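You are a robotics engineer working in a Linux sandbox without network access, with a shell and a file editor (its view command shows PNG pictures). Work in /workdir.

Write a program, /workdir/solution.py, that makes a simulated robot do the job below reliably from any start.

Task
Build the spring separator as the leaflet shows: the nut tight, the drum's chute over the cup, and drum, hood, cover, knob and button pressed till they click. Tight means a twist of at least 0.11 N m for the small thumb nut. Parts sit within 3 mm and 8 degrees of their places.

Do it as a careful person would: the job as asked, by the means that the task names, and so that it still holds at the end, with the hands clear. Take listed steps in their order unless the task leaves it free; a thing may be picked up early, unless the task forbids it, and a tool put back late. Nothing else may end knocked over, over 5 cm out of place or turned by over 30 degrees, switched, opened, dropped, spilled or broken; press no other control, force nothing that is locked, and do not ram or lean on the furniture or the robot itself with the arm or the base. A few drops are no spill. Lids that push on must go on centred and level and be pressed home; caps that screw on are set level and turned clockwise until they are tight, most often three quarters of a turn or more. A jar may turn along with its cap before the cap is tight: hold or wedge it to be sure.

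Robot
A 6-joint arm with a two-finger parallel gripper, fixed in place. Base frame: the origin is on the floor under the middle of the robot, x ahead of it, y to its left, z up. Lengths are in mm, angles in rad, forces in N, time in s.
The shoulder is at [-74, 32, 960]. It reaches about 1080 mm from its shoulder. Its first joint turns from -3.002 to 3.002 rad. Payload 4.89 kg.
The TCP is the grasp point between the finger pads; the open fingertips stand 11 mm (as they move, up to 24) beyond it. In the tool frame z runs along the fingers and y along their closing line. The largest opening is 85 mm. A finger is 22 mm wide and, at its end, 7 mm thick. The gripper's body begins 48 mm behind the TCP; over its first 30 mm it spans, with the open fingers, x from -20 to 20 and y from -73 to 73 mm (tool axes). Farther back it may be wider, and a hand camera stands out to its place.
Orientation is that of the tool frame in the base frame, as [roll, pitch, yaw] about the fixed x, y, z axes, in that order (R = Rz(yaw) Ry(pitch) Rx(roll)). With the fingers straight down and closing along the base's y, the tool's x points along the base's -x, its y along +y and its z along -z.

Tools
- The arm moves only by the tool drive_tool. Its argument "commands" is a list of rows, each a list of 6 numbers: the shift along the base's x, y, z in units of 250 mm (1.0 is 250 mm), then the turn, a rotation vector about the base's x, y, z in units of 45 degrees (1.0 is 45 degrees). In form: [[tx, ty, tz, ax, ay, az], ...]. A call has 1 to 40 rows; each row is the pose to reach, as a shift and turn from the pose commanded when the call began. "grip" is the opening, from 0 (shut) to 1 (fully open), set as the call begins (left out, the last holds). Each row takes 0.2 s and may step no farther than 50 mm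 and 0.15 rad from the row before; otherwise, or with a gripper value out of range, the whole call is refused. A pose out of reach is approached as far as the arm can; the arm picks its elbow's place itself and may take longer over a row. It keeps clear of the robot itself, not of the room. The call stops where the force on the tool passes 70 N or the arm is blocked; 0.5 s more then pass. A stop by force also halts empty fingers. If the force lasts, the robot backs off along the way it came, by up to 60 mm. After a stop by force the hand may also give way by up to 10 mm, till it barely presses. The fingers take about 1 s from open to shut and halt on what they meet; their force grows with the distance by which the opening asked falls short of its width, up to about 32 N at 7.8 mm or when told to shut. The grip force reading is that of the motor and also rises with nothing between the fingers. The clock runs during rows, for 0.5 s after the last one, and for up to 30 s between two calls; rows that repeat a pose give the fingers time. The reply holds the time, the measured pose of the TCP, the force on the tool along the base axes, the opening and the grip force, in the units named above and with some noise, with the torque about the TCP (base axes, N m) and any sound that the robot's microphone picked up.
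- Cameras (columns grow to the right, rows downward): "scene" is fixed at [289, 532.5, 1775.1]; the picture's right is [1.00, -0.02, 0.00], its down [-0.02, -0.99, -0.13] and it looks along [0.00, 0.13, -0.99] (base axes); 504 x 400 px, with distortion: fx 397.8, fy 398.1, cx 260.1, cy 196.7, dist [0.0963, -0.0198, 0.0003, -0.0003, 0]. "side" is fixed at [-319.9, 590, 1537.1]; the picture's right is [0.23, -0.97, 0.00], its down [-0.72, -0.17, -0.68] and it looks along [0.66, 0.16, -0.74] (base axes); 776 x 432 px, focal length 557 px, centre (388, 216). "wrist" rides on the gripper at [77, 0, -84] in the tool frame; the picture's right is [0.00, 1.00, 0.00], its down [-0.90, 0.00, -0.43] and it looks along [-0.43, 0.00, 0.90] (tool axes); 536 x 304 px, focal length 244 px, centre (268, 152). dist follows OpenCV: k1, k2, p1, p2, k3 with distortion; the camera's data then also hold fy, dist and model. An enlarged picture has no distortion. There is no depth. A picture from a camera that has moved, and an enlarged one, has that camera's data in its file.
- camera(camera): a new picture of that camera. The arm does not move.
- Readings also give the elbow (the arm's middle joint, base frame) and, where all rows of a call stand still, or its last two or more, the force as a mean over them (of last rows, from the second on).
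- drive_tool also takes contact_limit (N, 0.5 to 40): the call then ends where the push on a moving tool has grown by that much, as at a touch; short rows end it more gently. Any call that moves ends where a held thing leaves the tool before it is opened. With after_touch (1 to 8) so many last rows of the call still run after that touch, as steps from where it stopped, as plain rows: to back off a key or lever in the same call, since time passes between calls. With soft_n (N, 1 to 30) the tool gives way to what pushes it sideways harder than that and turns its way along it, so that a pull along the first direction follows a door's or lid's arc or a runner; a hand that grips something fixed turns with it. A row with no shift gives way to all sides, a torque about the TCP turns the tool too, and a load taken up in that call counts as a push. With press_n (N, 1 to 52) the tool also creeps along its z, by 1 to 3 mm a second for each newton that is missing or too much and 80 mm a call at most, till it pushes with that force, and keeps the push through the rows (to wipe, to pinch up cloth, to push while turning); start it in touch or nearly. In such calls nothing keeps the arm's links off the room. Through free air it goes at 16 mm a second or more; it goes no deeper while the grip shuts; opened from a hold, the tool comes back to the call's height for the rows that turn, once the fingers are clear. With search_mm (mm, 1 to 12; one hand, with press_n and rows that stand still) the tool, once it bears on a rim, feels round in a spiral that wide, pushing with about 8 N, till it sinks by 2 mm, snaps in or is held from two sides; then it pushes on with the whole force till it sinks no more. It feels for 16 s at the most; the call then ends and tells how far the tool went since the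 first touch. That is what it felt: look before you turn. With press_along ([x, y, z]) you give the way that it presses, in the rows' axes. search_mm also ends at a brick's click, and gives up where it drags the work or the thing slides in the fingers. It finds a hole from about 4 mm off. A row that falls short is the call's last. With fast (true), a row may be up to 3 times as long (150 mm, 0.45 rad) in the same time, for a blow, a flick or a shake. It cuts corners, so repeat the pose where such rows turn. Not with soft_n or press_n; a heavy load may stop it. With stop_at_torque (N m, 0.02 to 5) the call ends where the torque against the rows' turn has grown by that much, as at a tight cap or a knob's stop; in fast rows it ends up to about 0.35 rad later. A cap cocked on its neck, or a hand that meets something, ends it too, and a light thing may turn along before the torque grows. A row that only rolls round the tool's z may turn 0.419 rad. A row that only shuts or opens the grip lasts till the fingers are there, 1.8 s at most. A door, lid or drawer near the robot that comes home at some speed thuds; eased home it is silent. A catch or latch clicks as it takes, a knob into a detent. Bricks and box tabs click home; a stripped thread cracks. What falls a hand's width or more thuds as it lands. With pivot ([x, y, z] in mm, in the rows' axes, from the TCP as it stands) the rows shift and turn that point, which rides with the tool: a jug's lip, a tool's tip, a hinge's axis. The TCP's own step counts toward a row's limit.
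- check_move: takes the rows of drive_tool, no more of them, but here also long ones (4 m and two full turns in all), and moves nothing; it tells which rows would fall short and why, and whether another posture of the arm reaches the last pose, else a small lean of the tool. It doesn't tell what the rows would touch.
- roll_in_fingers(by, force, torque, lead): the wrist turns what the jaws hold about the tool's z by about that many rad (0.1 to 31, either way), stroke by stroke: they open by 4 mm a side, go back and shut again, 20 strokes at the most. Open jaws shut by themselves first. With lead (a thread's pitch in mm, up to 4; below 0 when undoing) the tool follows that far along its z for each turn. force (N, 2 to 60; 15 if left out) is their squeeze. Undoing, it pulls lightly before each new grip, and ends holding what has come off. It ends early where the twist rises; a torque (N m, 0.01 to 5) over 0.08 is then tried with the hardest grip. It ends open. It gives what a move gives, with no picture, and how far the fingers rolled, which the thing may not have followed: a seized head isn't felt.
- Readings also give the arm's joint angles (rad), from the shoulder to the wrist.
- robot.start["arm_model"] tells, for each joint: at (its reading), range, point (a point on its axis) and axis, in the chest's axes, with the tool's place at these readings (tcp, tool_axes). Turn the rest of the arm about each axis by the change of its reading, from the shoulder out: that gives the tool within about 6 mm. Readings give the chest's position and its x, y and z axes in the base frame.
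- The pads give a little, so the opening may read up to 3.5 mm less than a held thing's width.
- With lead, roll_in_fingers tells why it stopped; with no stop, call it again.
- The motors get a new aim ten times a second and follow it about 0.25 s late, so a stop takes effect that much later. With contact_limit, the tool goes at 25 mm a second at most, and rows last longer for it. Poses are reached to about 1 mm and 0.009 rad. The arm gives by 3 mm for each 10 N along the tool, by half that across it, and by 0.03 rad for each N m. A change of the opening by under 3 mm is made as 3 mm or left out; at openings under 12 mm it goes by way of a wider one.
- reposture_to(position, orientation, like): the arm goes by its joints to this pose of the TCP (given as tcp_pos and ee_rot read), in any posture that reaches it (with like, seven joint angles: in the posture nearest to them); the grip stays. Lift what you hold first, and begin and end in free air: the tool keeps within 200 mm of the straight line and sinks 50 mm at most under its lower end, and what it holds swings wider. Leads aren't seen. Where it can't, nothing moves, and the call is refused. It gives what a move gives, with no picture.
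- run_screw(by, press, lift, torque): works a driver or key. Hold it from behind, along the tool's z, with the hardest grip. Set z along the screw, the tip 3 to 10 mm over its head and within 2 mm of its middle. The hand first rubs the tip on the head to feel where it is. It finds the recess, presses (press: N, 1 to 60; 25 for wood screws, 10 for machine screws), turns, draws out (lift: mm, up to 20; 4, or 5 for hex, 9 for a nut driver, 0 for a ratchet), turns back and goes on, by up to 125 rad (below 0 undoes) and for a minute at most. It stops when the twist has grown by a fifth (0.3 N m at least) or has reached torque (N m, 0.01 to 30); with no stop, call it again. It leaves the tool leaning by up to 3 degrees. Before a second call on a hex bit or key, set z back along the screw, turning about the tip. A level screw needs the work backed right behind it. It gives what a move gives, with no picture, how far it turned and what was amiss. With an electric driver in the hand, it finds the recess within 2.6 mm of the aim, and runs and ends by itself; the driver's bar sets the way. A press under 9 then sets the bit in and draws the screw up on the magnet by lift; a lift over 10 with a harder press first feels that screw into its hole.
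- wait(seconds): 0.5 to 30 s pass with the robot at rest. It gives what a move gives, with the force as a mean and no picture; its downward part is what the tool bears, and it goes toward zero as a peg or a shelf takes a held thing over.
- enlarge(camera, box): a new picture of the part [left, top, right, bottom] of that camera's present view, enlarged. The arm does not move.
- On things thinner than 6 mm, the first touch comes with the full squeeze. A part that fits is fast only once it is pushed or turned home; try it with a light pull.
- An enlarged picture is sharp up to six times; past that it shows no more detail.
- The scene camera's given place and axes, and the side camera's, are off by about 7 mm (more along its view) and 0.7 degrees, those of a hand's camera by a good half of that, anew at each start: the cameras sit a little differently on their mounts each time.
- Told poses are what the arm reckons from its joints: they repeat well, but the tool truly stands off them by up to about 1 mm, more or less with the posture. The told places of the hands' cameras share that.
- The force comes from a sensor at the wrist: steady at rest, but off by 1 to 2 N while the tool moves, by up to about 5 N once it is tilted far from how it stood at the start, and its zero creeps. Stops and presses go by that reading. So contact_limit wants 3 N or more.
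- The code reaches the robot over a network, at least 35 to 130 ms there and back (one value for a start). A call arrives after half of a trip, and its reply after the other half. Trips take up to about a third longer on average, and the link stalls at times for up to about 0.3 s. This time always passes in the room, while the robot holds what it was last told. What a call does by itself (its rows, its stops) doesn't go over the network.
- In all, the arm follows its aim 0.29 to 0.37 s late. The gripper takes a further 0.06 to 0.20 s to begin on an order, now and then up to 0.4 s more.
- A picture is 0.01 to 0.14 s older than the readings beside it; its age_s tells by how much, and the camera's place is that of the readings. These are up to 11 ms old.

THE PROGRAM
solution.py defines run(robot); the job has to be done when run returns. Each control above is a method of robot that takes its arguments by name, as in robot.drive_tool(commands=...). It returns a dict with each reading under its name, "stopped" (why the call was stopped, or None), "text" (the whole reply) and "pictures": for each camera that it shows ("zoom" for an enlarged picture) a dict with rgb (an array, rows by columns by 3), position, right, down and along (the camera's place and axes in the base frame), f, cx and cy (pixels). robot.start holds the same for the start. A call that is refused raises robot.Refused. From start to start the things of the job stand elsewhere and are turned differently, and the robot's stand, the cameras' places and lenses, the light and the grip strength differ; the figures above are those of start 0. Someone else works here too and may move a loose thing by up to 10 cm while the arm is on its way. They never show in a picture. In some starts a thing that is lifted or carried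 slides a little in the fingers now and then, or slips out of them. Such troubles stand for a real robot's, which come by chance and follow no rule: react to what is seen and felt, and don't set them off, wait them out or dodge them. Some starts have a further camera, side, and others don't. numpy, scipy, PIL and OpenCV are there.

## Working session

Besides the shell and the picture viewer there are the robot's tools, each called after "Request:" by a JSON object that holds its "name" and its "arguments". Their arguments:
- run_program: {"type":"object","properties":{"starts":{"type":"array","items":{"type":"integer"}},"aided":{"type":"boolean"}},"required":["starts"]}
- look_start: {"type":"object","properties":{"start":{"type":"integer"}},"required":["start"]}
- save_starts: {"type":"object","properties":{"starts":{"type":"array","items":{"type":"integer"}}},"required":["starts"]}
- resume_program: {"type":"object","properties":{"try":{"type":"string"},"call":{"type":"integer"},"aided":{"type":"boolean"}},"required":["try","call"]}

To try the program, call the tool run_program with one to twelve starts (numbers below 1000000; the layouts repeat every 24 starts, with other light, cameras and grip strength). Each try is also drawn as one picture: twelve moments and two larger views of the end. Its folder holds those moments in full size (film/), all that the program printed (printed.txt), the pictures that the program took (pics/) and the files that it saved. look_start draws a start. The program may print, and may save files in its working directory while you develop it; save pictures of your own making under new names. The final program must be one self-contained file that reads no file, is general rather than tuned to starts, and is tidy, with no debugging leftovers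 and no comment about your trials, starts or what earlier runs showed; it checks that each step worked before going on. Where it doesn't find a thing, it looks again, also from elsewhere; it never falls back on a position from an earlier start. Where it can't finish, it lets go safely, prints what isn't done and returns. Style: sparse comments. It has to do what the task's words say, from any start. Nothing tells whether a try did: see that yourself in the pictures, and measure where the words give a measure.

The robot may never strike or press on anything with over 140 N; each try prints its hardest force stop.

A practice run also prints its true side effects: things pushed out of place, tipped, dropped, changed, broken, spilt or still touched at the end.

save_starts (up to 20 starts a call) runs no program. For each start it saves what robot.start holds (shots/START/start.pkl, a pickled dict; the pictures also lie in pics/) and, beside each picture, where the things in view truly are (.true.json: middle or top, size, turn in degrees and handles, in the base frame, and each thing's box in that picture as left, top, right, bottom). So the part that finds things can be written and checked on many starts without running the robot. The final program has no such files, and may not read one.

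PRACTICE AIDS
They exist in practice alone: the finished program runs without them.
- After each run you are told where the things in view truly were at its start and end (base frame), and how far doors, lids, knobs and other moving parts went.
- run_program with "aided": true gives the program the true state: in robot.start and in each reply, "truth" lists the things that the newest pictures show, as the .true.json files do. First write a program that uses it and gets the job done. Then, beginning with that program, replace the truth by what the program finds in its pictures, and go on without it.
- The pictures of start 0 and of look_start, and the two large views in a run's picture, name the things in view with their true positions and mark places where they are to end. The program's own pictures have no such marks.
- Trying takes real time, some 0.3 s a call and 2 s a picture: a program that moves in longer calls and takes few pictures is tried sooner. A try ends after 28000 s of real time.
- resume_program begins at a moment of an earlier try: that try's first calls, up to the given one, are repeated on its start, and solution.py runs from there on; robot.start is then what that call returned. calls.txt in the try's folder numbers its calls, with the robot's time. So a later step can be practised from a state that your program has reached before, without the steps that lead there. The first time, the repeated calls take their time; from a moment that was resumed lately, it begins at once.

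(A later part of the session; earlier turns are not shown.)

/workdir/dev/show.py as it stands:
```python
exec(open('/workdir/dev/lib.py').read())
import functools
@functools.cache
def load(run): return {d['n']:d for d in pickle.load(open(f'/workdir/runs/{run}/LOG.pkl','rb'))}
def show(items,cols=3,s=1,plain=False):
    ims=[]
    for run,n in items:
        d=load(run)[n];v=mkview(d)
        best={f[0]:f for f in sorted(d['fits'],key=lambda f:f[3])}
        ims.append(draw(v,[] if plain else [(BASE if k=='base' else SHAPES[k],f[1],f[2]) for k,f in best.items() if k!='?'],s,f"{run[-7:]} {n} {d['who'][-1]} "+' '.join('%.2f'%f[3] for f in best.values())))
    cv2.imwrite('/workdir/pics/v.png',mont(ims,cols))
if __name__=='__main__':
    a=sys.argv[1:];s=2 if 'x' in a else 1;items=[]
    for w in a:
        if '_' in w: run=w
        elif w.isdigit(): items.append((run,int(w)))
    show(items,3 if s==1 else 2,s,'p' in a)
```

Request:
{"name": "run_program", "arguments": {"starts": [480,481,482,483,484,485,486,488]}}

```text
start 480: the program ran to its end; ended at 1915 s after 834 calls; force stops 0; side effects: sep drum on the floor; picture: runs/019_start480/film.png
truly, at the start (base frame, mm): separator base middle [305.0, 745.0, 779.0], turned 0.0 degrees; floor disc middle [178.0, 612.0, 745.0], turned -18.0 degrees; rotor middle [274.0, 613.0, 747.0], turned -82.0 degrees; catch cup middle [392.0, 584.0, 758.0], turned -103.0 degrees; baffle ring middle [140.0, 734.0, 749.0], turned -178.0 degrees; hopper middle [211.0, 864.0, 758.0], turned -46.0 degrees; battery middle [509.0, 765.0, 765.0], turned -135.0 degrees; battery middle [513.0, 655.0, 765.0], turned 78.0 degrees; small thumb nut middle [460.0, 755.0, 747.0], turned 171.0 degrees; separator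 drum middle [74.0, 822.0, 765.0], turned -179.0 degrees; drum hood middle [87.0, 612.0, 750.0], turned 87.0 degrees; battery cover middle [487.0, 872.0, 761.0], turned 46.0 degrees; speed knob middle [464.0, 648.0, 749.0], turned -137.0 degrees; run button middle [303.0, 891.0, 747.0], turned -19.0 degrees; triangle ring middle [-13.0, 612.0, 745.0], turned 20.0 degrees
truly, at the end (base frame, mm): separator base middle [305.0, 744.0, 779.0], turned 0.0 degrees; floor disc middle [243.0, 749.0, 787.0], turned -26.0 degrees; rotor middle [243.0, 749.0, 799.0], turned -180.0 degrees; catch cup middle [311.0, 750.0, 800.0], turned -179.0 degrees; baffle ring middle [140.0, 734.0, 749.0], turned -178.0 degrees; hopper middle [284.0, 604.0, 758.0], turned -128.0 degrees; battery middle [383.0, 746.0, 807.0], turned -124.0 degrees; battery middle [383.0, 779.0, 807.0], turned 159.0 degrees; small thumb nut middle [243.0, 749.0, 813.0], turned -149.0 degrees; separator drum middle [856.0, 222.0, 36.0], turned -124.0 degrees; drum hood middle [87.0, 612.0, 750.0], turned 87.0 degrees; battery cover middle [383.0, 763.0, 809.0], turned 0.0 degrees; speed knob middle [383.0, 703.0, 791.0], turned -58.0 degrees; run button middle [333.0, 701.0, 790.0], turned -18.0 degrees; separator leaflet middle [219.0, 1057.0, 873.0], turned -7.0 degrees; stop collar middle [615.0, 810.0, 754.0], turned 0.0 degrees
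PLAN {'drop': {'button', 'ring', 'rotor', 'cover', 'drum'}, 'base': None, 'loose': True, 'way': None, 'quit': False}
DROP 59 rotor 8/8 [-62.  17. 108.]
TROUBLE 60 rotor the rotor slipped in the fingers
TROUBLE 83 rotor the rotor is not where it should be
LOOSE 148
DROP 215 button 9/9 [ 28. -31. 106.]
TROUBLE 216 button the button slipped in the fingers
DROP 287 cover 21/38 [208. -35.  58.]
TROUBLE 288 cover the cover slipped in the fingers
DROP 390 drum 23/24 [168. -84.  74.]
TROUBLE 391 drum the drum slipped in the fingers
TROUBLE 411 drum the drum is not where it should be
TROUBLE 440 drum the base has been moved
TROUBLE 459 drum the drum is not where it should be
TROUBLE 515 drum the drum was not found
TROUBLE 535 drum the drum is not where it should be
TROUBLE 591 drum the drum was not found
TROUBLE 647 drum the drum was not found
TROUBLE 695 drum the drum is not where it should be
TROUBLE 707 drum the base has been moved
TROUBLE 735 drum the base has been moved
TROUBLE 790 drum the drum was not found
TROUBLE 810 drum the drum is not where it should be
TROUBLE 833 drum the base has been moved
Stopped: the base has been moved. Not done: drum, ring, hood, hopper.
real 2989 s, 834 calls

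start 481: the program ran to its end; ended at 271 s after 169 calls; force stops 0; side effects: none; picture: runs/019_start481/film.png
truly, at the start (base frame, mm): separator base middle [328.0, 806.0, 779.0], turned -8.0 degrees; floor disc middle [169.0, 652.0, 745.0], turned 4.0 degrees; rotor middle [153.0, 759.0, 747.0], turned 1.0 degrees; catch cup middle [468.0, 683.0, 758.0], turned -109.0 degrees; baffle ring middle [64.0, 781.0, 749.0], turned 13.0 degrees; hopper middle [244.0, 944.0, 758.0], turned 27.0 degrees; battery middle [476.0, 901.0, 765.0], turned 166.0 degrees; battery middle [334.0, 664.0, 765.0], turned -150.0 degrees; small thumb nut middle [545.0, 613.0, 747.0], turned 58.0 degrees; separator drum middle [129.0, 889.0, 765.0], turned 13.0 degrees; drum hood middle [96.0, 632.0, 750.0], turned -177.0 degrees; battery cover middle [356.0, 935.0, 761.0], turned -83.0 degrees; speed knob middle [340.0, 610.0, 749.0], turned -171.0 degrees; run button middle [245.0, 679.0, 747.0], turned 61.0 degrees; locating pin middle [624.0, 674.0, 764.0], turned 0.0 degrees
truly, at the end (base frame, mm): separator base middle [328.0, 806.0, 779.0], turned -8.0 degrees; floor disc middle [268.0, 820.0, 787.0], turned -25.0 degrees; rotor middle [228.0, 834.0, 793.0], turned 77.0 degrees; catch cup middle [468.0, 683.0, 758.0], turned -109.0 degrees; baffle ring middle [64.0, 781.0, 749.0], turned 13.0 degrees; hopper middle [208.0, 625.0, 758.0], turned 36.0 degrees; battery middle [476.0, 901.0, 765.0], turned 166.0 degrees; battery middle [334.0, 664.0, 765.0], turned -150.0 degrees; small thumb nut middle [545.0, 613.0, 747.0], turned 58.0 degrees; separator drum middle [177.0, 714.0, 776.0], turned 40.0 degrees; drum hood middle [96.0, 632.0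, 750.0], turned -177.0 degrees; battery cover middle [129.0, 866.0, 761.0], turned -2.0 degrees; speed knob middle [340.0, 610.0, 749.0], turned -171.0 degrees; run button middle [245.0, 679.0, 747.0], turned 61.0 degrees; separator leaflet middle [242.0, 1104.0, 873.0], turned 0.0 degrees; wedge cord lock middle [-12.0, 800.0, 746.0], turned -25.0 degrees
PLAN {'drop': {'rotor', 'rear battery'}, 'base': None, 'loose': False, 'way': None, 'quit': False}
DROP 55 rotor 12/15 [-77.   7. 108.]
TROUBLE 56 rotor the rotor slipped in the fingers
TROUBLE 131 rotor there is no way to take the rotor
TROUBLE 134 rotor there is no way to take the rotor
TROUBLE 137 rotor there is no way to take the rotor
TROUBLE 140 rotor there is no way to take the rotor
TROUBLE 143 rotor there is no way to take the rotor
TROUBLE 146 rotor there is no way to take the rotor
TROUBLE 149 rotor there is no way to take the rotor
TROUBLE 152 rotor there is no way to take the rotor
TROUBLE 155 rotor there is no way to take the rotor
TROUBLE 158 rotor there is no way to take the rotor
TROUBLE 161 rotor there is no way to take the rotor
TROUBLE 164 rotor there is no way to take the rotor
TROUBLE 167 rotor there is no way to take the rotor
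Stopped: there is no way to take the rotor. Not done: rotor, nut, rear battery, front battery, button, knob, cover, cup, drum, ring, hood, hopper.
real 414 s, 169 calls

start 482: the program ran to its end; ended at 679 s after 732 calls; force stops 0; side effects: none; picture: runs/019_start482/film.png
truly, at the start (base frame, mm): separator base middle [550.0, 513.0, 779.0], turned -46.0 degrees; floor disc middle [332.0, 482.0, 745.0], turned -50.0 degrees; rotor middle [434.0, 390.0, 747.0], turned -114.0 degrees; catch cup middle [712.0, 541.0, 758.0], turned 159.0 degrees; baffle ring middle [405.0, 627.0, 749.0], turned -31.0 degrees; hopper middle [569.0, 659.0, 758.0], turned 47.0 degrees; battery middle [786.0, 463.0, 765.0], turned -177.0 degrees; battery middle [453.0, 468.0, 765.0], turned 85.0 degrees; small thumb nut middle [490.0, 317.0, 747.0], turned -17.0 degrees; separator drum middle [469.0, 714.0, 765.0], turned 110.0 degrees; drum hood middle [268.0, 586.0, 750.0], turned -47.0 degrees; battery cover middle [703.0, 385.0, 761.0], turned -76.0 degrees; speed knob middle [382.0, 525.0, 749.0], turned -169.0 degrees; run button middle [664.0, 578.0, 747.0], turned -127.0 degrees; triangle ring middle [211.0, 653.0, 745.0], turned -25.0 degrees; round ring middle [221.0, 741.0, 745.0], turned -45.0 degrees
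truly, at the end (base frame, mm): separator base middle [550.0, 513.0, 779.0], turned -46.0 degrees; floor disc middle [512.0, 561.0, 787.0], turned -116.0 degrees; rotor middle [508.0, 526.0, 796.0], turned -132.0 degrees; catch cup middle [712.0, 541.0, 758.0], turned 159.0 degrees; baffle ring middle [405.0, 627.0, 749.0], turned -31.0 degrees; hopper middle [569.0, 659.0, 758.0], turned 47.0 degrees; battery middle [786.0, 463.0, 765.0], turned -177.0 degrees; battery middle [453.0, 468.0, 765.0], turned 85.0 degrees; small thumb nut middle [490.0, 317.0, 747.0], turned -17.0 degrees; separator drum middle [469.0, 714.0, 765.0], turned 110.0 degrees; drum hood middle [268.0, 586.0, 750.0], turned -47.0 degrees; battery cover middle [703.0, 385.0, 761.0], turned -76.0 degrees; speed knob middle [382.0, 525.0, 749.0], turned -169.0 degrees; run button middle [664.0, 578.0, 747.0], turned -127.0 degrees; punch middle [700.0, 242.0, 767.0], turned -45.0 degrees; locating pin middle [670.0, 212.0, 764.0], turned -45.0 degrees
PLAN {'drop': {'hopper', 'rotor'}, 'base': None, 'loose': True, 'way': None, 'quit': False}
DROP 55 rotor 7/10 [-40. -20. 111.]
TROUBLE 56 rotor the rotor slipped in the fingers
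TROUBLE 70 rotor the rotor is not where it should be
TROUBLE 81 rotor the rotor is not where it should be
TROUBLE 140 rotor the rotor was not found
TROUBLE 199 rotor the rotor was not found
TROUBLE 258 rotor the rotor was not found
TROUBLE 317 rotor the rotor was not found
TROUBLE 376 rotor the rotor was not found
TROUBLE 435 rotor the rotor was not found
TROUBLE 494 rotor the rotor was not found
TROUBLE 553 rotor the rotor was not found
TROUBLE 612 rotor the rotor was not found
TROUBLE 671 rotor the rotor was not found
TROUBLE 730 rotor the rotor was not found
Stopped: the rotor was not found. Not done: rotor, nut, rear battery, front battery, button, knob, cover, cup, drum, ring, hood, hopper.
real 983 s, 732 calls

start 483: the program ran to its end; ended at 1974 s after 800 calls; force stops 0; side effects: sep drum on the floor; picture: runs/019_start483/film.png
truly, at the start (base frame, mm): separator base middle [205.0, 745.0, 779.0], turned 0.0 degrees; floor disc middle [240.0, 859.0, 745.0], turned 131.0 degrees; rotor middle [75.0, 593.0, 747.0], turned 61.0 degrees; catch cup middle [443.0, 647.0, 758.0], turned 75.0 degrees; baffle ring middle [16.0, 692.0, 749.0], turned -108.0 degrees; hopper middle [124.0, 880.0, 758.0], turned 6.0 degrees; battery middle [301.0, 620.0, 765.0], turned -111.0 degrees; battery middle [399.0, 578.0, 765.0], turned -3.0 degrees; small thumb nut middle [190.0, 645.0, 747.0], turned 117.0 degrees; separator drum middle [-5.0, 795.0, 765.0], turned -157.0 degrees; drum hood middle [-14.0, 604.0, 750.0], turned 175.0 degrees; battery cover middle [396.0, 808.0, 761.0], turned -78.0 degrees; speed knob middle [185.0, 577.0, 749.0], turned -163.0 degrees; run button middle [254.0, 592.0, 747.0], turned -143.0 degrees
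truly, at the end (base frame, mm): separator base middle [205.0, 745.0, 779.0], turned 0.0 degrees; floor disc middle [143.0, 749.0, 787.0], turned 24.0 degrees; rotor middle [143.0, 750.0, 799.0], turned 0.0 degrees; catch cup middle [211.0, 750.0, 800.0], turned 35.0 degrees; baffle ring middle [16.0, 692.0, 749.0], turned -108.0 degrees; hopper middle [124.0, 880.0, 758.0], turned 6.0 degrees; battery middle [282.0, 747.0, 807.0], turned -90.0 degrees; battery middle [283.0, 779.0, 807.0], turned 17.0 degrees; small thumb nut middle [143.0, 750.0, 813.0], turned 65.0 degrees; separator drum middle [783.0, 338.0, 25.0], turned 104.0 degrees; drum hood middle [-14.0, 604.0, 750.0], turned 175.0 degrees; battery cover middle [283.0, 763.0, 809.0], turned 180.0 degrees; speed knob middle [283.0, 703.0, 791.0], turned -173.0 degrees; run button middle [233.0, 702.0, 790.0], turned -103.0 degrees; locating pin middle [527.0, 623.0, 764.0], turned 1.0 degrees; punch middle [525.0, 666.0, 767.0], turned 4.0 degrees
PLAN {'drop': {'cover', 'front battery', 'drum', 'rotor', 'hopper', 'disc'}, 'base': 'nut', 'loose': False, 'way': None, 'quit': False}
DROP 34 disc 6/14 [  9.  90. 109.]
TROUBLE 35 disc the disc slipped in the fingers
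DROP 74 rotor 2/9 [-131. -153.   78.]
TROUBLE 75 rotor the rotor slipped in the fingers
BASE 114 nut
TROUBLE 162 front battery the front battery is not where it should be
DROP 180 front battery 7/8 [118.  13. 104.]
TROUBLE 181 front battery the front battery slipped in the fingers
DROP 204 cover 9/15 [-35. -97. 128.]
TROUBLE 205 front battery the cover slipped in the fingers
DROP 382 drum 19/24 [153. -89. 171.]
TROUBLE 383 drum the drum slipped in the fingers
TROUBLE 403 drum the drum is not where it should be
TROUBLE 423 drum the drum is not where it should be
TROUBLE 444 drum the drum is not where it should be
TROUBLE 500 drum the drum was not found
TROUBLE 520 drum the drum is not where it should be
TROUBLE 540 drum the drum is not where it should be
TROUBLE 560 drum the drum is not where it should be
TROUBLE 581 drum the drum is not where it should be
TROUBLE 601 drum the drum is not where it should be
TROUBLE 630 drum the drum is not where it should be
TROUBLE 686 drum the drum was not found
TROUBLE 742 drum the drum was not found
TROUBLE 798 drum the drum was not found
Stopped: the drum was not found. Not done: drum, ring, hood, hopper.
real 3239 s, 800 calls

start 484: the program ran to its end; ended at 1240 s after 1156 calls; force stops 0; side effects: none; picture: runs/019_start484/film.png
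truly, at the start (base frame, mm): separator base middle [205.0, 745.0, 779.0], turned 0.0 degrees; floor disc middle [1.0, 595.0, 745.0], turned 162.0 degrees; rotor middle [85.0, 620.0, 747.0], turned 40.0 degrees; catch cup middle [399.0, 695.0, 758.0], turned -149.0 degrees; baffle ring middle [-28.0, 747.0, 749.0], turned -20.0 degrees; hopper middle [171.0, 893.0, 758.0], turned 180.0 degrees; battery middle [373.0, 796.0, 765.0], turned -163.0 degrees; battery middle [287.0, 585.0, 765.0], turned -176.0 degrees; small thumb nut middle [255.0, 648.0, 747.0], turned -81.0 degrees; separator drum middle [291.0, 863.0, 765.0], turned -19.0 degrees; drum hood middle [79.0, 866.0, 750.0], turned -102.0 degrees; battery cover middle [403.0, 878.0, 761.0], turned -121.0 degrees; speed knob middle [323.0, 638.0, 749.0], turned 61.0 degrees; run button middle [428.0, 580.0, 747.0], turned 86.0 degrees; triangle ring middle [-113.0, 612.0, 745.0], turned 20.0 degrees; round ring middle [-168.0, 680.0, 745.0], turned 0.0 degrees
truly, at the end (base frame, mm): separator base middle [205.0, 745.0, 779.0], turned 0.0 degrees; floor disc middle [143.0, 750.0, 787.0], turned 59.0 degrees; rotor middle [143.0, 749.0, 799.0], turned 0.0 degrees; catch cup middle [212.0, 750.0, 800.0], turned -179.0 degrees; baffle ring middle [143.0, 755.0, 861.0], turned 33.0 degrees; hopper middle [171.0, 893.0, 758.0], turned 180.0 degrees; battery middle [283.0, 746.0, 807.0], turned -94.0 degrees; battery middle [283.0, 779.0, 807.0], turned -146.0 degrees; small thumb nut middle [143.0, 750.0, 813.0], turned 30.0 degrees; separator drum middle [155.0, 750.0, 818.0], turned 0.0 degrees; drum hood middle [79.0, 866.0, 750.0], turned -102.0 degrees; battery cover middle [283.0, 763.0, 809.0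], turned -180.0 degrees; speed knob middle [283.0, 703.0, 791.0], turned 51.0 degrees; run button middle [233.0, 702.0, 790.0], turned 166.0 degrees; locating pin middle [524.0, 624.0, 764.0], turned 0.0 degrees; punch middle [524.0, 666.0, 767.0], turned 0.0 degrees
PLAN {'drop': {'disc', 'ring', 'drum', 'rotor', 'nut', 'button'}, 'base': None, 'loose': False, 'way': None, 'quit': False}
DROP 34 disc 7/10 [-101.  -32.  111.]
TROUBLE 35 disc the disc slipped in the fingers
DROP 77 rotor 4/11 [-110. -101.  109.]
TROUBLE 78 rotor the rotor slipped in the fingers
DROP 117 nut 8/11 [-24. -11. 108.]
TROUBLE 118 nut the nut slipped in the fingers
DROP 222 button 5/10 [ 164. -112.  104.]
TROUBLE 223 button the button slipped in the fingers
DROP 367 drum 11/15 [231. -81. 170.]
TROUBLE 368 drum the drum slipped in the fingers
DROP 458 ring 11/12 [-62.  17. 144.]
TROUBLE 459 ring the ring slipped in the fingers
TROUBLE 518 ring the ring was not found
TROUBLE 541 ring the ring is not where it should be
TROUBLE 600 ring the ring was not found
TROUBLE 659 ring the ring was not found
TROUBLE 682 ring the ring is not where it should be
TROUBLE 741 ring the ring was not found
TROUBLE 800 ring the ring was not found
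TROUBLE 859 ring the ring was not found
TROUBLE 918 ring the ring was not found
TROUBLE 977 ring the ring was not found
TROUBLE 1036 ring the ring was not found
TROUBLE 1095 ring the ring was not found
TROUBLE 1154 ring the ring was not found
Stopped: the ring was not found. Not done: ring, hood, hopper.
real 1408 s, 1156 calls

start 485: the program ran to its end; ended at 910 s after 393 calls; force stops 0; side effects: none; picture: runs/019_start485/film.png
truly, at the start (base frame, mm): separator base middle [484.0, 468.0, 779.0], turned -37.0 degrees; floor disc middle [337.0, 427.0, 745.0], turned -63.0 degrees; rotor middle [302.0, 557.0, 747.0], turned -111.0 degrees; catch cup middle [688.0, 441.0, 758.0], turned -146.0 degrees; baffle ring middle [544.0, 619.0, 749.0], turned 171.0 degrees; hopper middle [646.0, 507.0, 758.0], turned 51.0 degrees; battery middle [727.0, 318.0, 765.0], turned -154.0 degrees; battery middle [479.0, 308.0, 765.0], turned -33.0 degrees; small thumb nut middle [577.0, 275.0, 747.0], turned -90.0 degrees; separator drum middle [458.0, 715.0, 765.0], turned 49.0 degrees; drum hood middle [403.0, 340.0, 750.0], turned 72.0 degrees; battery cover middle [815.0, 396.0, 761.0], turned 30.0 degrees; speed knob middle [765.0, 466.0, 749.0], turned 69.0 degrees; run button middle [699.0, 532.0, 747.0], turned 81.0 degrees; locating pin middle [670.0, 142.0, 764.0], turned -45.0 degrees; locating pin middle [700.0, 112.0, 764.0], turned -45.0 degrees
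truly, at the end (base frame, mm): separator base middle [484.0, 468.0, 779.0], turned -37.0 degrees; floor disc middle [438.0, 509.0, 787.0], turned -140.0 degrees; rotor middle [438.0, 509.0, 799.0], turned -127.0 degrees; catch cup middle [688.0, 441.0, 758.0], turned -146.0 degrees; baffle ring middle [544.0, 619.0, 749.0], turned 171.0 degrees; hopper middle [646.0, 507.0, 758.0], turned 51.0 degrees; battery middle [727.0, 318.0, 765.0], turned -154.0 degrees; battery middle [479.0, 308.0, 765.0], turned -33.0 degrees; small thumb nut middle [577.0, 275.0, 747.0], turned -90.0 degrees; separator drum middle [458.0, 715.0, 765.0], turned 49.0 degrees; drum hood middle [403.0, 340.0, 750.0], turned 72.0 degrees; battery cover middle [815.0, 396.0, 761.0], turned 30.0 degrees; speed knob middle [765.0, 466.0, 749.0], turned 69.0 degrees; run button middle [699.0, 532.0, 747.0], turned 81.0 degrees; wedge cord lock middle [309.0, 680.0, 746.0], turned -70.0 degrees; round ring middle [220.0, 670.0, 745.0], turned -45.0 degrees
PLAN {'drop': {'drum', 'rotor', 'front battery'}, 'base': None, 'loose': False, 'way': None, 'quit': False}
DROP 55 rotor 4/14 [-187.  -31.  108.]
TROUBLE 56 rotor the rotor slipped in the fingers
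TROUBLE 130 nut the nut is not where it should be
TROUBLE 150 nut the nut is not where it should be
TROUBLE 170 nut the nut is not where it should be
TROUBLE 190 nut the nut is not where it should be
TROUBLE 210 nut the nut is not where it should be
TROUBLE 230 nut the nut is not where it should be
TROUBLE 250 nut the nut is not where it should be
TROUBLE 270 nut the nut is not where it should be
TROUBLE 290 nut the nut is not where it should be
TROUBLE 310 nut the nut is not where it should be
TROUBLE 330 nut the nut is not where it should be
TROUBLE 351 nut the nut is not where it should be
TROUBLE 371 nut the nut is not where it should be
TROUBLE 391 nut the nut is not where it should be
Stopped: the nut is not where it should be. Not done: nut, rear battery, front battery, button, knob, cover, cup, drum, ring, hood, hopper.
real 2148 s, 393 calls

start 486: the program ran to its end; ended at 1045 s after 612 calls; force stops 0; side effects: none; picture: runs/019_start486/film.png
truly, at the start (base frame, mm): separator base middle [611.0, 443.0, 779.0], turned -47.0 degrees; floor disc middle [388.0, 424.0, 745.0], turned -45.0 degrees; rotor middle [482.0, 340.0, 747.0], turned 165.0 degrees; catch cup middle [731.0, 241.0, 758.0], turned 153.0 degrees; baffle ring middle [450.0, 585.0, 749.0], turned -38.0 degrees; hopper middle [653.0, 584.0, 758.0], turned -45.0 degrees; battery middle [737.0, 529.0, 765.0], turned -144.0 degrees; battery middle [604.0, 282.0, 765.0], turned -93.0 degrees; small thumb nut middle [610.0, 208.0, 747.0], turned -86.0 degrees; separator drum middle [533.0, 657.0, 765.0], turned 138.0 degrees; drum hood middle [375.0, 542.0, 750.0], turned 147.0 degrees; battery cover middle [789.0, 375.0, 761.0], turned -12.0 degrees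; speed knob middle [466.0, 442.0, 749.0], turned 114.0 degrees; run button middle [731.0, 329.0, 747.0], turned 46.0 degrees; triangle ring middle [282.0, 583.0, 745.0], turned -25.0 degrees
truly, at the end (base frame, mm): separator base middle [612.0, 442.0, 779.0], turned -47.0 degrees; floor disc middle [574.0, 490.0, 787.0], turned -102.0 degrees; rotor middle [574.0, 490.0, 799.0], turned 133.0 degrees; catch cup middle [619.0, 441.0, 800.0], turned 116.0 degrees; baffle ring middle [573.0, 491.0, 855.0], turned -15.0 degrees; hopper middle [724.0, 719.0, 758.0], turned 80.0 degrees; battery middle [689.0, 407.0, 807.0], turned -101.0 degrees; battery middle [665.0, 386.0, 807.0], turned -100.0 degrees; small thumb nut middle [573.0, 490.0, 813.0], turned -89.0 degrees; separator drum middle [581.0, 482.0, 818.0], turned -47.0 degrees; drum hood middle [573.0, 490.0, 866.0], turned -152.0 degrees; battery cover middle [678.0, 397.0, 809.0], turned 133.0 degrees; speed knob middle [634.0, 356.0, 791.0], turned 128.0 degrees; run button middle [599.0, 392.0, 790.0], turned 89.0 degrees; separator leaflet middle [890.0, 703.0, 873.0], turned -53.0 degrees; ladder lock middle [476.0, 776.0, 745.0], turned -30.0 degrees
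PLAN {'drop': {'nut', 'hopper', 'knob', 'hood'}, 'base': None, 'loose': False, 'way': None, 'quit': False}
DROP 76 nut 6/12 [ 96. -79. 110.]
TROUBLE 77 nut the nut slipped in the fingers
DROP 188 knob 2/9 [ -99. -106.   76.]
TROUBLE 189 knob the knob slipped in the fingers
DROP 396 hood 8/15 [-167.  -53.  155.]
TROUBLE 397 hood the hood slipped in the fingers
DROP 476 hopper 4/11 [-74. 127. 166.]
TROUBLE 477 hopper the hopper slipped in the fingers
TROUBLE 492 hopper the fingers missed
TROUBLE 502 hopper the fingers missed
TROUBLE 512 hopper the fingers missed
TROUBLE 522 hopper the fingers missed
TROUBLE 532 hopper the fingers missed
TROUBLE 542 hopper the fingers missed
TROUBLE 545 hopper the hopper is not where it should be
TROUBLE 560 hopper the fingers missed
TROUBLE 570 hopper the fingers missed
TROUBLE 580 hopper the fingers missed
TROUBLE 590 hopper the fingers missed
TROUBLE 600 hopper the fingers missed
TROUBLE 610 hopper the fingers missed
Stopped: the fingers missed. Not done: hopper.
real 1010 s, 612 calls

start 488: the program ran to its end; ended at 588 s after 709 calls; force stops 0; side effects: none; picture: runs/019_start488/film.png
truly, at the start (base frame, mm): separator base middle [198.0, 689.0, 779.0], turned -3.0 degrees; floor disc middle [86.0, 529.0, 745.0], turned 11.0 degrees; rotor middle [270.0, 539.0, 747.0], turned -32.0 degrees; catch cup middle [350.0, 538.0, 758.0], turned -27.0 degrees; baffle ring middle [-17.0, 665.0, 749.0], turned 88.0 degrees; hopper middle [111.0, 803.0, 758.0], turned -13.0 degrees; battery middle [418.0, 570.0, 765.0], turned 98.0 degrees; battery middle [409.0, 721.0, 765.0], turned 100.0 degrees; small thumb nut middle [130.0, 591.0, 747.0], turned 19.0 degrees; separator drum middle [9.0, 825.0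, 776.0], turned -47.0 degrees; drum hood middle [-12.0, 560.0, 750.0], turned 34.0 degrees; battery cover middle [347.0, 827.0, 761.0], turned 108.0 degrees; speed knob middle [472.0, 532.0, 749.0], turned -172.0 degrees; run button middle [407.0, 671.0, 747.0], turned 70.0 degrees; triangle ring middle [-113.0, 562.0, 745.0], turned 20.0 degrees; round ring middle [-168.0, 630.0, 745.0], turned 0.0 degrees
truly, at the end (base frame, mm): separator base middle [198.0, 689.0, 779.0], turned -3.0 degrees; floor disc middle [137.0, 698.0, 787.0], turned -40.0 degrees; rotor middle [207.0, 639.0, 795.0], turned -18.0 degrees; catch cup middle [350.0, 538.0, 758.0], turned -27.0 degrees; baffle ring middle [-17.0, 665.0, 749.0], turned 88.0 degrees; hopper middle [111.0, 803.0, 758.0], turned -13.0 degrees; battery middle [418.0, 570.0, 765.0], turned 98.0 degrees; battery middle [409.0, 721.0, 765.0], turned 100.0 degrees; small thumb nut middle [130.0, 591.0, 747.0], turned 19.0 degrees; separator drum middle [9.0, 825.0, 776.0], turned -47.0 degrees; drum hood middle [-12.0, 560.0, 750.0], turned 34.0 degrees; battery cover middle [347.0, 827.0, 761.0], turned 108.0 degrees; speed knob middle [472.0, 532.0, 749.0], turned -172.0 degrees; run button middle [407.0, 671.0, 747.0], turned 70.0 degrees; locating pin middle [524.0, 574.0, 764.0], turned 0.0 degrees; punch middle [524.0, 616.0, 767.0], turned 0.0 degrees
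PLAN {'drop': {'ring', 'cover', 'rotor', 'rear battery', 'disc'}, 'base': 'front battery', 'loose': False, 'way': None, 'quit': False}
DROP 34 disc 7/16 [-85. -98. 112.]
TROUBLE 35 disc the disc slipped in the fingers
DROP 74 rotor 6/10 [ 12. -49. 111.]
TROUBLE 75 rotor the rotor slipped in the fingers
TROUBLE 83 rotor the rotor is not where it should be
TROUBLE 91 rotor the rotor is not where it should be
TROUBLE 147 rotor the rotor was not found
TROUBLE 203 rotor the rotor was not found
TROUBLE 259 rotor the rotor was not found
TROUBLE 315 rotor the rotor was not found
TROUBLE 371 rotor the rotor was not found
TROUBLE 427 rotor the rotor was not found
TROUBLE 483 rotor the rotor was not found
TROUBLE 539 rotor the rotor was not found
TROUBLE 595 rotor the rotor was not found
TROUBLE 651 rotor the rotor was not found
TROUBLE 707 rotor the rotor was not found
Stopped: the rotor was not found. Not done: rotor, nut, rear battery, front battery, button, knob, cover, cup, drum, ring, hood, hopper.
real 904 s, 709 calls
```

```bash
cd /workdir && sed -n 13,27p runs/019_start485/log.txt | cut -c1-90; awk '/^TROUBLE 130/{f=1} f' runs/019_start485/log.txt | grep -v "look_around nut\|drive" | head -40 | cut -c1-150; grep -B8 "^TROUBLE 130" runs/019_start485/log.txt | cut -c1-150; grep -A14 "^survey" runs/019_start485/log.txt | grep nut
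```

```text
  @13 scene_base base support 0.98 [492.18 465.98 746.26] yaw -36.7 tilt 0.0
survey 
   disc [336.24 426.56 738.73] yaw 0.0 tilt 0.0
   rotor [300.8  556.34 738.73] yaw 66.7 tilt 0.0
   rear battery [728.33 318.2  738.73] yaw 0.0 tilt 0.0
   front battery [478.09 307.07 738.73] yaw 0.0 tilt 0.0
   button [699.45 532.75 738.73] yaw 0.0 tilt 0.0
   knob [766.78 466.89 738.73] yaw 0.0 tilt 0.0
   cover [839.92 409.75 759.73] yaw -149.9 tilt 90.0
   cup [688.6  441.71 738.23] yaw 0.0 tilt 0.0
   drum [422.8  730.76 768.25] yaw 48.6 tilt 90.0
   ring [543.49 619.71 738.73] yaw 0.0 tilt 0.0
   hood [402.7  339.93 738.73] yaw 0.0 tilt 0.0
   hopper [646.08 507.55 738.73] yaw 0.0 tilt 0.0 cpu 54.7
next_move ('disc', True, 0.7, 51, 'lean', 0, 0, 'q6', array([-0.32,  1.01]), array([436.84
TROUBLE 130 nut the nut is not where it should be
look_around False cpu 4.9
  @139 scene_base base support 0.98 [483.55 467.79 738.88] yaw -36.7 tilt 0.0
survey 
   rear battery [728.33 318.2  738.73] yaw 0.0 tilt 0.0
   front battery [478.09 307.07 738.73] yaw 0.0 tilt 0.0
   button [699.45 532.75 738.73] yaw 0.0 tilt 0.0
   knob [766.78 466.89 738.73] yaw 0.0 tilt 0.0
   cover [839.92 409.75 759.73] yaw -149.9 tilt 90.0
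   cup [688.6  441.71 738.23] yaw 0.0 tilt 0.0
   ring [543.49 619.71 738.73] yaw 0.0 tilt 0.0
   hood [402.7  339.93 738.73] yaw 0.0 tilt 0.0
   hopper [646.08 507.55 738.73] yaw 0.0 tilt 0.0
   nut [386.76 701.14 750.08] yaw -48.0 tilt 90.0
   drum [177.84 708.08 768.22] yaw 134.8 tilt 90.0 cpu 66.7
next_move ('nut', False, 8.8, 22.6, 'lean', 0, 0, 'q6', array([-1.35,  0.35]), array([370.36, 611.38])) cpu 2.5
  @150 inspect nut fit 0.29 [394.22 706.61 750.01] yaw -42.6 tilt 90.0
  @150 inspect nut fit 0.29 [394.22 706.61 750.01] yaw -42.6 tilt 90.0
  @150 inspect nut support 0.31 [394.22 706.61 750.01] yaw -42.6 tilt 90.0
TROUBLE 150 nut the nut is not where it should be
look_around False cpu 4.2
  @159 scene_base base support 0.98 [483.55 467.78 738.93] yaw -36.7 tilt 0.0
survey 
   rear battery [728.33 318.2  738.73] yaw 0.0 tilt 0.0
   front battery [478.09 307.07 738.73] yaw 0.0 tilt 0.0
   button [699.45 532.75 738.73] yaw 0.0 tilt 0.0
   knob [766.78 466.89 738.73] yaw 0.0 tilt 0.0
   cover [839.92 409.75 759.73] yaw -149.9 tilt 90.0
   cup [688.6  441.71 738.23] yaw 0.0 tilt 0.0
   ring [543.49 619.71 738.73] yaw 0.0 tilt 0.0
   hood [402.7  339.93 738.73] yaw 0.0 tilt 0.0
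   hopper [646.08 507.55 738.73] yaw 0.0 tilt 0.0
   nut [269.6  562.36 750.08] yaw 132.5 tilt 90.0
   drum [177.89 708.05 768.22] yaw 134.7 tilt 90.0 cpu 68.1
next_move ('nut', False, 1.7, 22.6, 'lean', 12, 12, 'q6', array([-1.4 , -0.36]), array([282.31, 520.99])) cpu 1.2
  @170 inspect nut fit 0.10 [250.75 559.75 738.81] yaw 0.0 tilt 0.0
  @170 inspect nut fit 0.10 [250.75 559.75 738.81] yaw 0.0 tilt 0.0
TROUBLE 170 nut the nut is not where it should be
look_around False cpu 8.0
  @179 scene_base base support 0.98 [483.55 467.78 738.94] yaw -36.7 tilt 0.0
   hood [402.7  339.93 738.73] yaw 0.0 tilt 0.0
   hopper [646.08 507.55 738.73] yaw 0.0 tilt 0.0
   nut [394.89 709.15 750.08] yaw -47.8 tilt 90.0
   drum [177.81 708.08 768.22] yaw 134.8 tilt 90.0 cpu 51.9
next_move ('nut', False, 8.7, 22.6, 'lean', 0, 0, 'q6', array([ 1.78, -0.33]), array([282.28, 521.  ])) cpu 2.0
  #129 drive t=242 21 {'grip': 1.0} [410.1, 692.8, 844.0] F [-1.2, -0.6, 0.2] M [0.09, -0.16, 0.01] w 84.8 0.0
  @130 inspect nut fit 0.00 [413.34 718.73 750.03] yaw -31.3 tilt 90.0
  @130 inspect nut fit 0.00 [413.34 718.73 750.03] yaw -31.3 tilt 90.0
TROUBLE 130 nut the nut is not where it should be
   nut [394.89 709.15 750.08] yaw -47.8 tilt 90.0
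next_move ('nut', False, 8.7, 22.6, 'lean', 0, 0, 'q6', array([ 1.78, -0.33]), array([282.28, 521.  ])) cpu 2.0
  @130 inspect nut fit 0.00 [413.34 718.73 750.03] yaw -31.3 tilt 90.0
   nut [386.76 701.14 750.08] yaw -48.0 tilt 90.0
next_move ('nut', False, 8.8, 22.6, 'lean', 0, 0, 'q6', array([-1.35,  0.35]), array([370.36, 611.38])) cpu 2.5
  @150 inspect nut fit 0.29 [394.22 706.61 750.01] yaw -42.6 tilt 90.0
   nut [269.6  562.36 750.08] yaw 132.5 tilt 90.0
next_move ('nut', False, 1.7, 22.6, 'lean', 12, 12, 'q6', array([-1.4 , -0.36]), array([282.31, 520.99])) cpu 1.2
  @170 inspect nut fit 0.10 [250.75 559.75 738.81] yaw 0.0 tilt 0.0
   nut [346.15 639.5  750.08] yaw 129.6 tilt 90.0
next_move ('nut', False, 3.2, 22.6, 'lean', 0, 0, 'q6', array([-1.29, -0.28]), array([281.98, 521.11])) cpu 2.8
  @190 inspect nut fit 0.00 [329.   663.14 750.06] yaw -128.5 tilt 90.0
   nut [312.25 604.95 750.08] yaw 135.2 tilt 90.0
next_move ('nut', False, 1.5, 22.6, 'lean', 0, 0, 'q6', array([-1.38, -0.03]), array([280.43, 521.92])) cpu 1.6
  @210 inspect nut fit 0.11 [304.82 614.62 738.7 ] yaw 0.0 tilt 0.0
   nut [269.51 562.27 750.08] yaw 132.5 tilt 90.0
next_move ('nut', False, 2.1, 22.6, 'lean', 12, 12, 'q6', array([1.74, 1.31]), array([330.63, 564.43])) cpu 1.2
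  @230 inspect nut fit 0.22 [262.6  564.86 750.09] yaw 135.1 tilt 90.0
   nut [188.72 502.86 750.08] yaw -42.6 tilt 90.0
next_move ('nut', False, 8.6, 22.6, 'lean', 0, 0, 'q6', array([ 1.79, -0.07]), array([280.66, 521.77])) cpu 2.1
  @250 inspect nut fit 0.29 [194.59 500.04 750.02] yaw 131.5 tilt 90.0
   nut [348.53 641.88 750.08] yaw 129.9 tilt 90.0
next_move ('nut', False, 5.2, 22.6, 'lean', 0, 0, 'q6', array([1.84, 1.45]), array([330.48, 564.15])) cpu 2.3
  @270 inspect nut fit 0.14 [348.29 653.34 750.06] yaw 134.9 tilt 90.0
   nut [188.88 503.02 750.08] yaw -48.0 tilt 90.0
next_move ('nut', False, 8.8, 22.6, 'lean', 0, 0, 'q6', array([-1.26,  0.35]), array([370.36, 611.38])) cpu 2.2
  @290 inspect nut fit 0.20 [192.45 502.19 738.69] yaw 0.0 tilt 0.0
   nut [257.55 550.46 750.08] yaw 129.6 tilt 90.0
next_move ('nut', False, 1.6, 22.6, 'lean', 12, 12, 'q6', array([-1.34, -0.31]), array([281.99, 521.11])) cpu 1.2
  @310 inspect nut fit 0.03 [228.38 560.09 750.08] yaw 43.0 tilt 90.0
   nut [308.1  600.81 750.08] yaw 135.2 tilt 90.0
next_move ('nut', False, 1.8, 22.6, 'lean', 0, 0, 'q6', array([ 1.76, -0.65]), array([283.79, 614.64])) cpu 1.5
  @330 inspect nut fit 0.15 [301.3  606.09 750.1 ] yaw 135.3 tilt 90.0
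   nut [258.28 551.14 750.08] yaw 126.9 tilt 90.0
next_move ('nut', False, 2.2, 22.6, 'lean', 12, 12, 'q6', array([1.85, 1.41]), array([330.29, 563.84])) cpu 1.2
   nut [286.01 578.83 750.08] yaw 135.1 tilt 90.0
next_move ('nut', False, 1.5, 22.6, 'lean', 0, 0, 'q6', array([-1.36, -0.03]), array([280.42, 521.93])) cpu 1.3
  @371 inspect nut fit 0.10 [262.21 572.04 738.71] yaw 0.0 tilt 0.0
   nut [323.13 615.91 750.08] yaw 134.9 tilt 90.0
next_move ('nut', False, 1.5, 22.6, 'lean', 0, 0, 'q6', array([-1.38, -0.03]), array([280.4 , 521.94])) cpu 1.8
  @391 inspect nut fit 0.10 [314.75 624.86 738.7 ] yaw 0.0 tilt 0.0
```

```bash
cd /workdir && for s in 480 483; do awk '/^DROP.*drum/{f=1} f' runs/019_start$s/log.txt | head -24 | cut -c1-170; echo; done; ls runs/019_start480/film
```

```text
DROP 390 drum 23/24 [168. -84.  74.]
  #391 wait t=696 0 {'seconds': 1.0} [495.9, 650.0, 824.3] F [0.2, -0.7, 0.0] M [0.09, 0.02, 0.0] w 0.0 31.1
TROUBLE 391 drum the drum slipped in the fingers
  #392 drive t=697 4 {} [495.9, 649.9, 894.3] F [0.3, -0.4, -0.3] M [0.03, 0.03, -0.02] w 0.0 31.5
  #393 drive t=700 13 {'grip': 1.0} [481.6, 674.8, 968.9] F [0.1, -0.8, -0.3] M [0.1, 0.0, -0.03] w 85.0 0.0
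  @394 look_around drum fit 0.08 [617.02 505.06 739.09] yaw -3.5 tilt 0.0
  @394 look_around drum fit 0.22 [538.67 578.51 768.85] yaw 179.8 tilt 90.0
  @394 look_around drum fit 0.22 [538.67 578.51 768.85] yaw 179.8 tilt 90.0
  @394 look_around drum fit 0.10 [591.15 522.83 780.75] yaw -5.9 tilt 0.0
look_around False cpu 6.0
  #398 drive t=710 13 {} [447.4, 266.1, 1039.3] F [0.4, -0.3, 0.2] M [0.05, 0.05, -0.02] w 85.0 0.1
  @400 scene_base base support 0.91 [307.38 745.61 733.28] yaw 0.6 tilt 0.0
survey 
   ring [139.   732.92 739.16] yaw 0.0 tilt 0.0
   hood [ 86.45 608.68 739.16] yaw 0.0 tilt 0.0
   hopper [285.26 605.06 739.16] yaw -120.0 tilt 0.0
   drum [ 390.24 1004.33  811.16] yaw -144.9 tilt 180.0 cpu 62.9
next_move ('drum', False, inf) cpu 0.0
  #410 drive t=748 19 {'grip': 1.0} [338.7, 847.4, 920.1] F [0.4, -0.2, 0.2] M [0.03, 0.04, 0.02] w 85.0 0.0
  @411 inspect drum fit 0.12 [ 357.92 1013.92  768.72] yaw -96.4 tilt 90.0
  @411 inspect drum fit 0.14 [ 357.92 1013.92  768.72] yaw -96.4 tilt 90.0
  @411 inspect drum fit 0.14 [ 357.92 1013.92  768.72] yaw -96.4 tilt 90.0
TROUBLE 411 drum the drum is not where it should be
  #412 drive t=752 4 {} [333.3, 830.4, 979.2] F [0.6, -0.7, -0.3] M [0.1, 0.06, 0.01] w 85.0 0.1

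DROP 382 drum 19/24 [153. -89. 171.]
  #383 wait t=663 0 {'seconds': 1.0} [383.0, 654.6, 919.9] F [0.2, 0.1, 0.2] M [0.0, 0.06, 0.01] w 0.0 23.5
TROUBLE 383 drum the drum slipped in the fingers
  #384 drive t=665 3 {} [382.8, 654.5, 978.9] F [0.1, 0.1, -0.1] M [0.0, 0.03, 0.01] w 0.0 23.6
  #385 drive t=667 11 {'grip': 1.0} [363.9, 669.4, 969.5] F [0.2, 0.4, 0.4] M [-0.04, 0.03, 0.01] w 85.2 0.0
  @386 look_around drum fit 0.07 [503.07 569.22 768.87] yaw 179.4 tilt 90.0
  @386 look_around drum fit 0.07 [503.07 569.22 768.87] yaw -0.6 tilt 90.0
  @386 look_around drum fit 0.08 [469.57 476.7  768.85] yaw 161.6 tilt 90.0
  @386 look_around drum fit 0.05 [492.24 545.04 768.85] yaw -18.4 tilt 90.0
  @386 look_around drum fit 0.07 [464.42 477.03 810.45] yaw 164.8 tilt 90.0
  @386 look_around drum fit 0.05 [483.3  546.51 810.45] yaw -15.2 tilt 90.0
look_around False cpu 5.7
  #390 drive t=676 11 {} [410.6, 313.0, 1039.0] F [0.1, 0.3, 0.0] M [-0.04, 0.03, 0.02] w 85.2 0.0
  @392 scene_base base support 0.99 [204.49 745.13 738.35] yaw 0.3 tilt 0.0
survey 
   ring [ 15.38 691.83 739.32] yaw 0.0 tilt 0.0
   hood [-13.9  603.4  739.32] yaw 0.0 tilt 0.0
   hopper [123.32 879.95 739.32] yaw 0.0 tilt 0.0
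   drum [ 293.78 1001.57  768.82] yaw 170.2 tilt 90.0 cpu 79.1
next_move ('drum', False, 9.1, 59.2, 'lean', 24, 24, 'q6', array([-0.2 ,  0.57]), array([438.72, 657.  ])) cpu 1.0
  #402 drive t=714 20 {'grip': 1.0} [282.1, 935.8, 907.3] F [-0.3, 1.3, -0.6] M [-0.09, 0.0, -0.05] w 85.2 0.0
  @403 inspect drum fit 0.19 [311.96 966.53 769.63] yaw 89.2 tilt 90.0
  @403 inspect drum fit 0.18 [311.96 966.53 769.63] yaw -90.8 tilt 90.0
  @403 inspect drum fit 0.18 [311.96 966.53 769.63] yaw -90.8 tilt 90.0

00_0s.png
01_73s.png
02_119s.png
03_193s.png
04_448s.png
05_683s.png
06_872s.png
07_1092s.png
08_1279s.png
09_1555s.png
10_1673s.png
11_1915s.png
```

```bash
cd /workdir && python dev/show.py 019_start485 12 15 16 17 18 19 20 21 22 p
```

```text
(no output)
```

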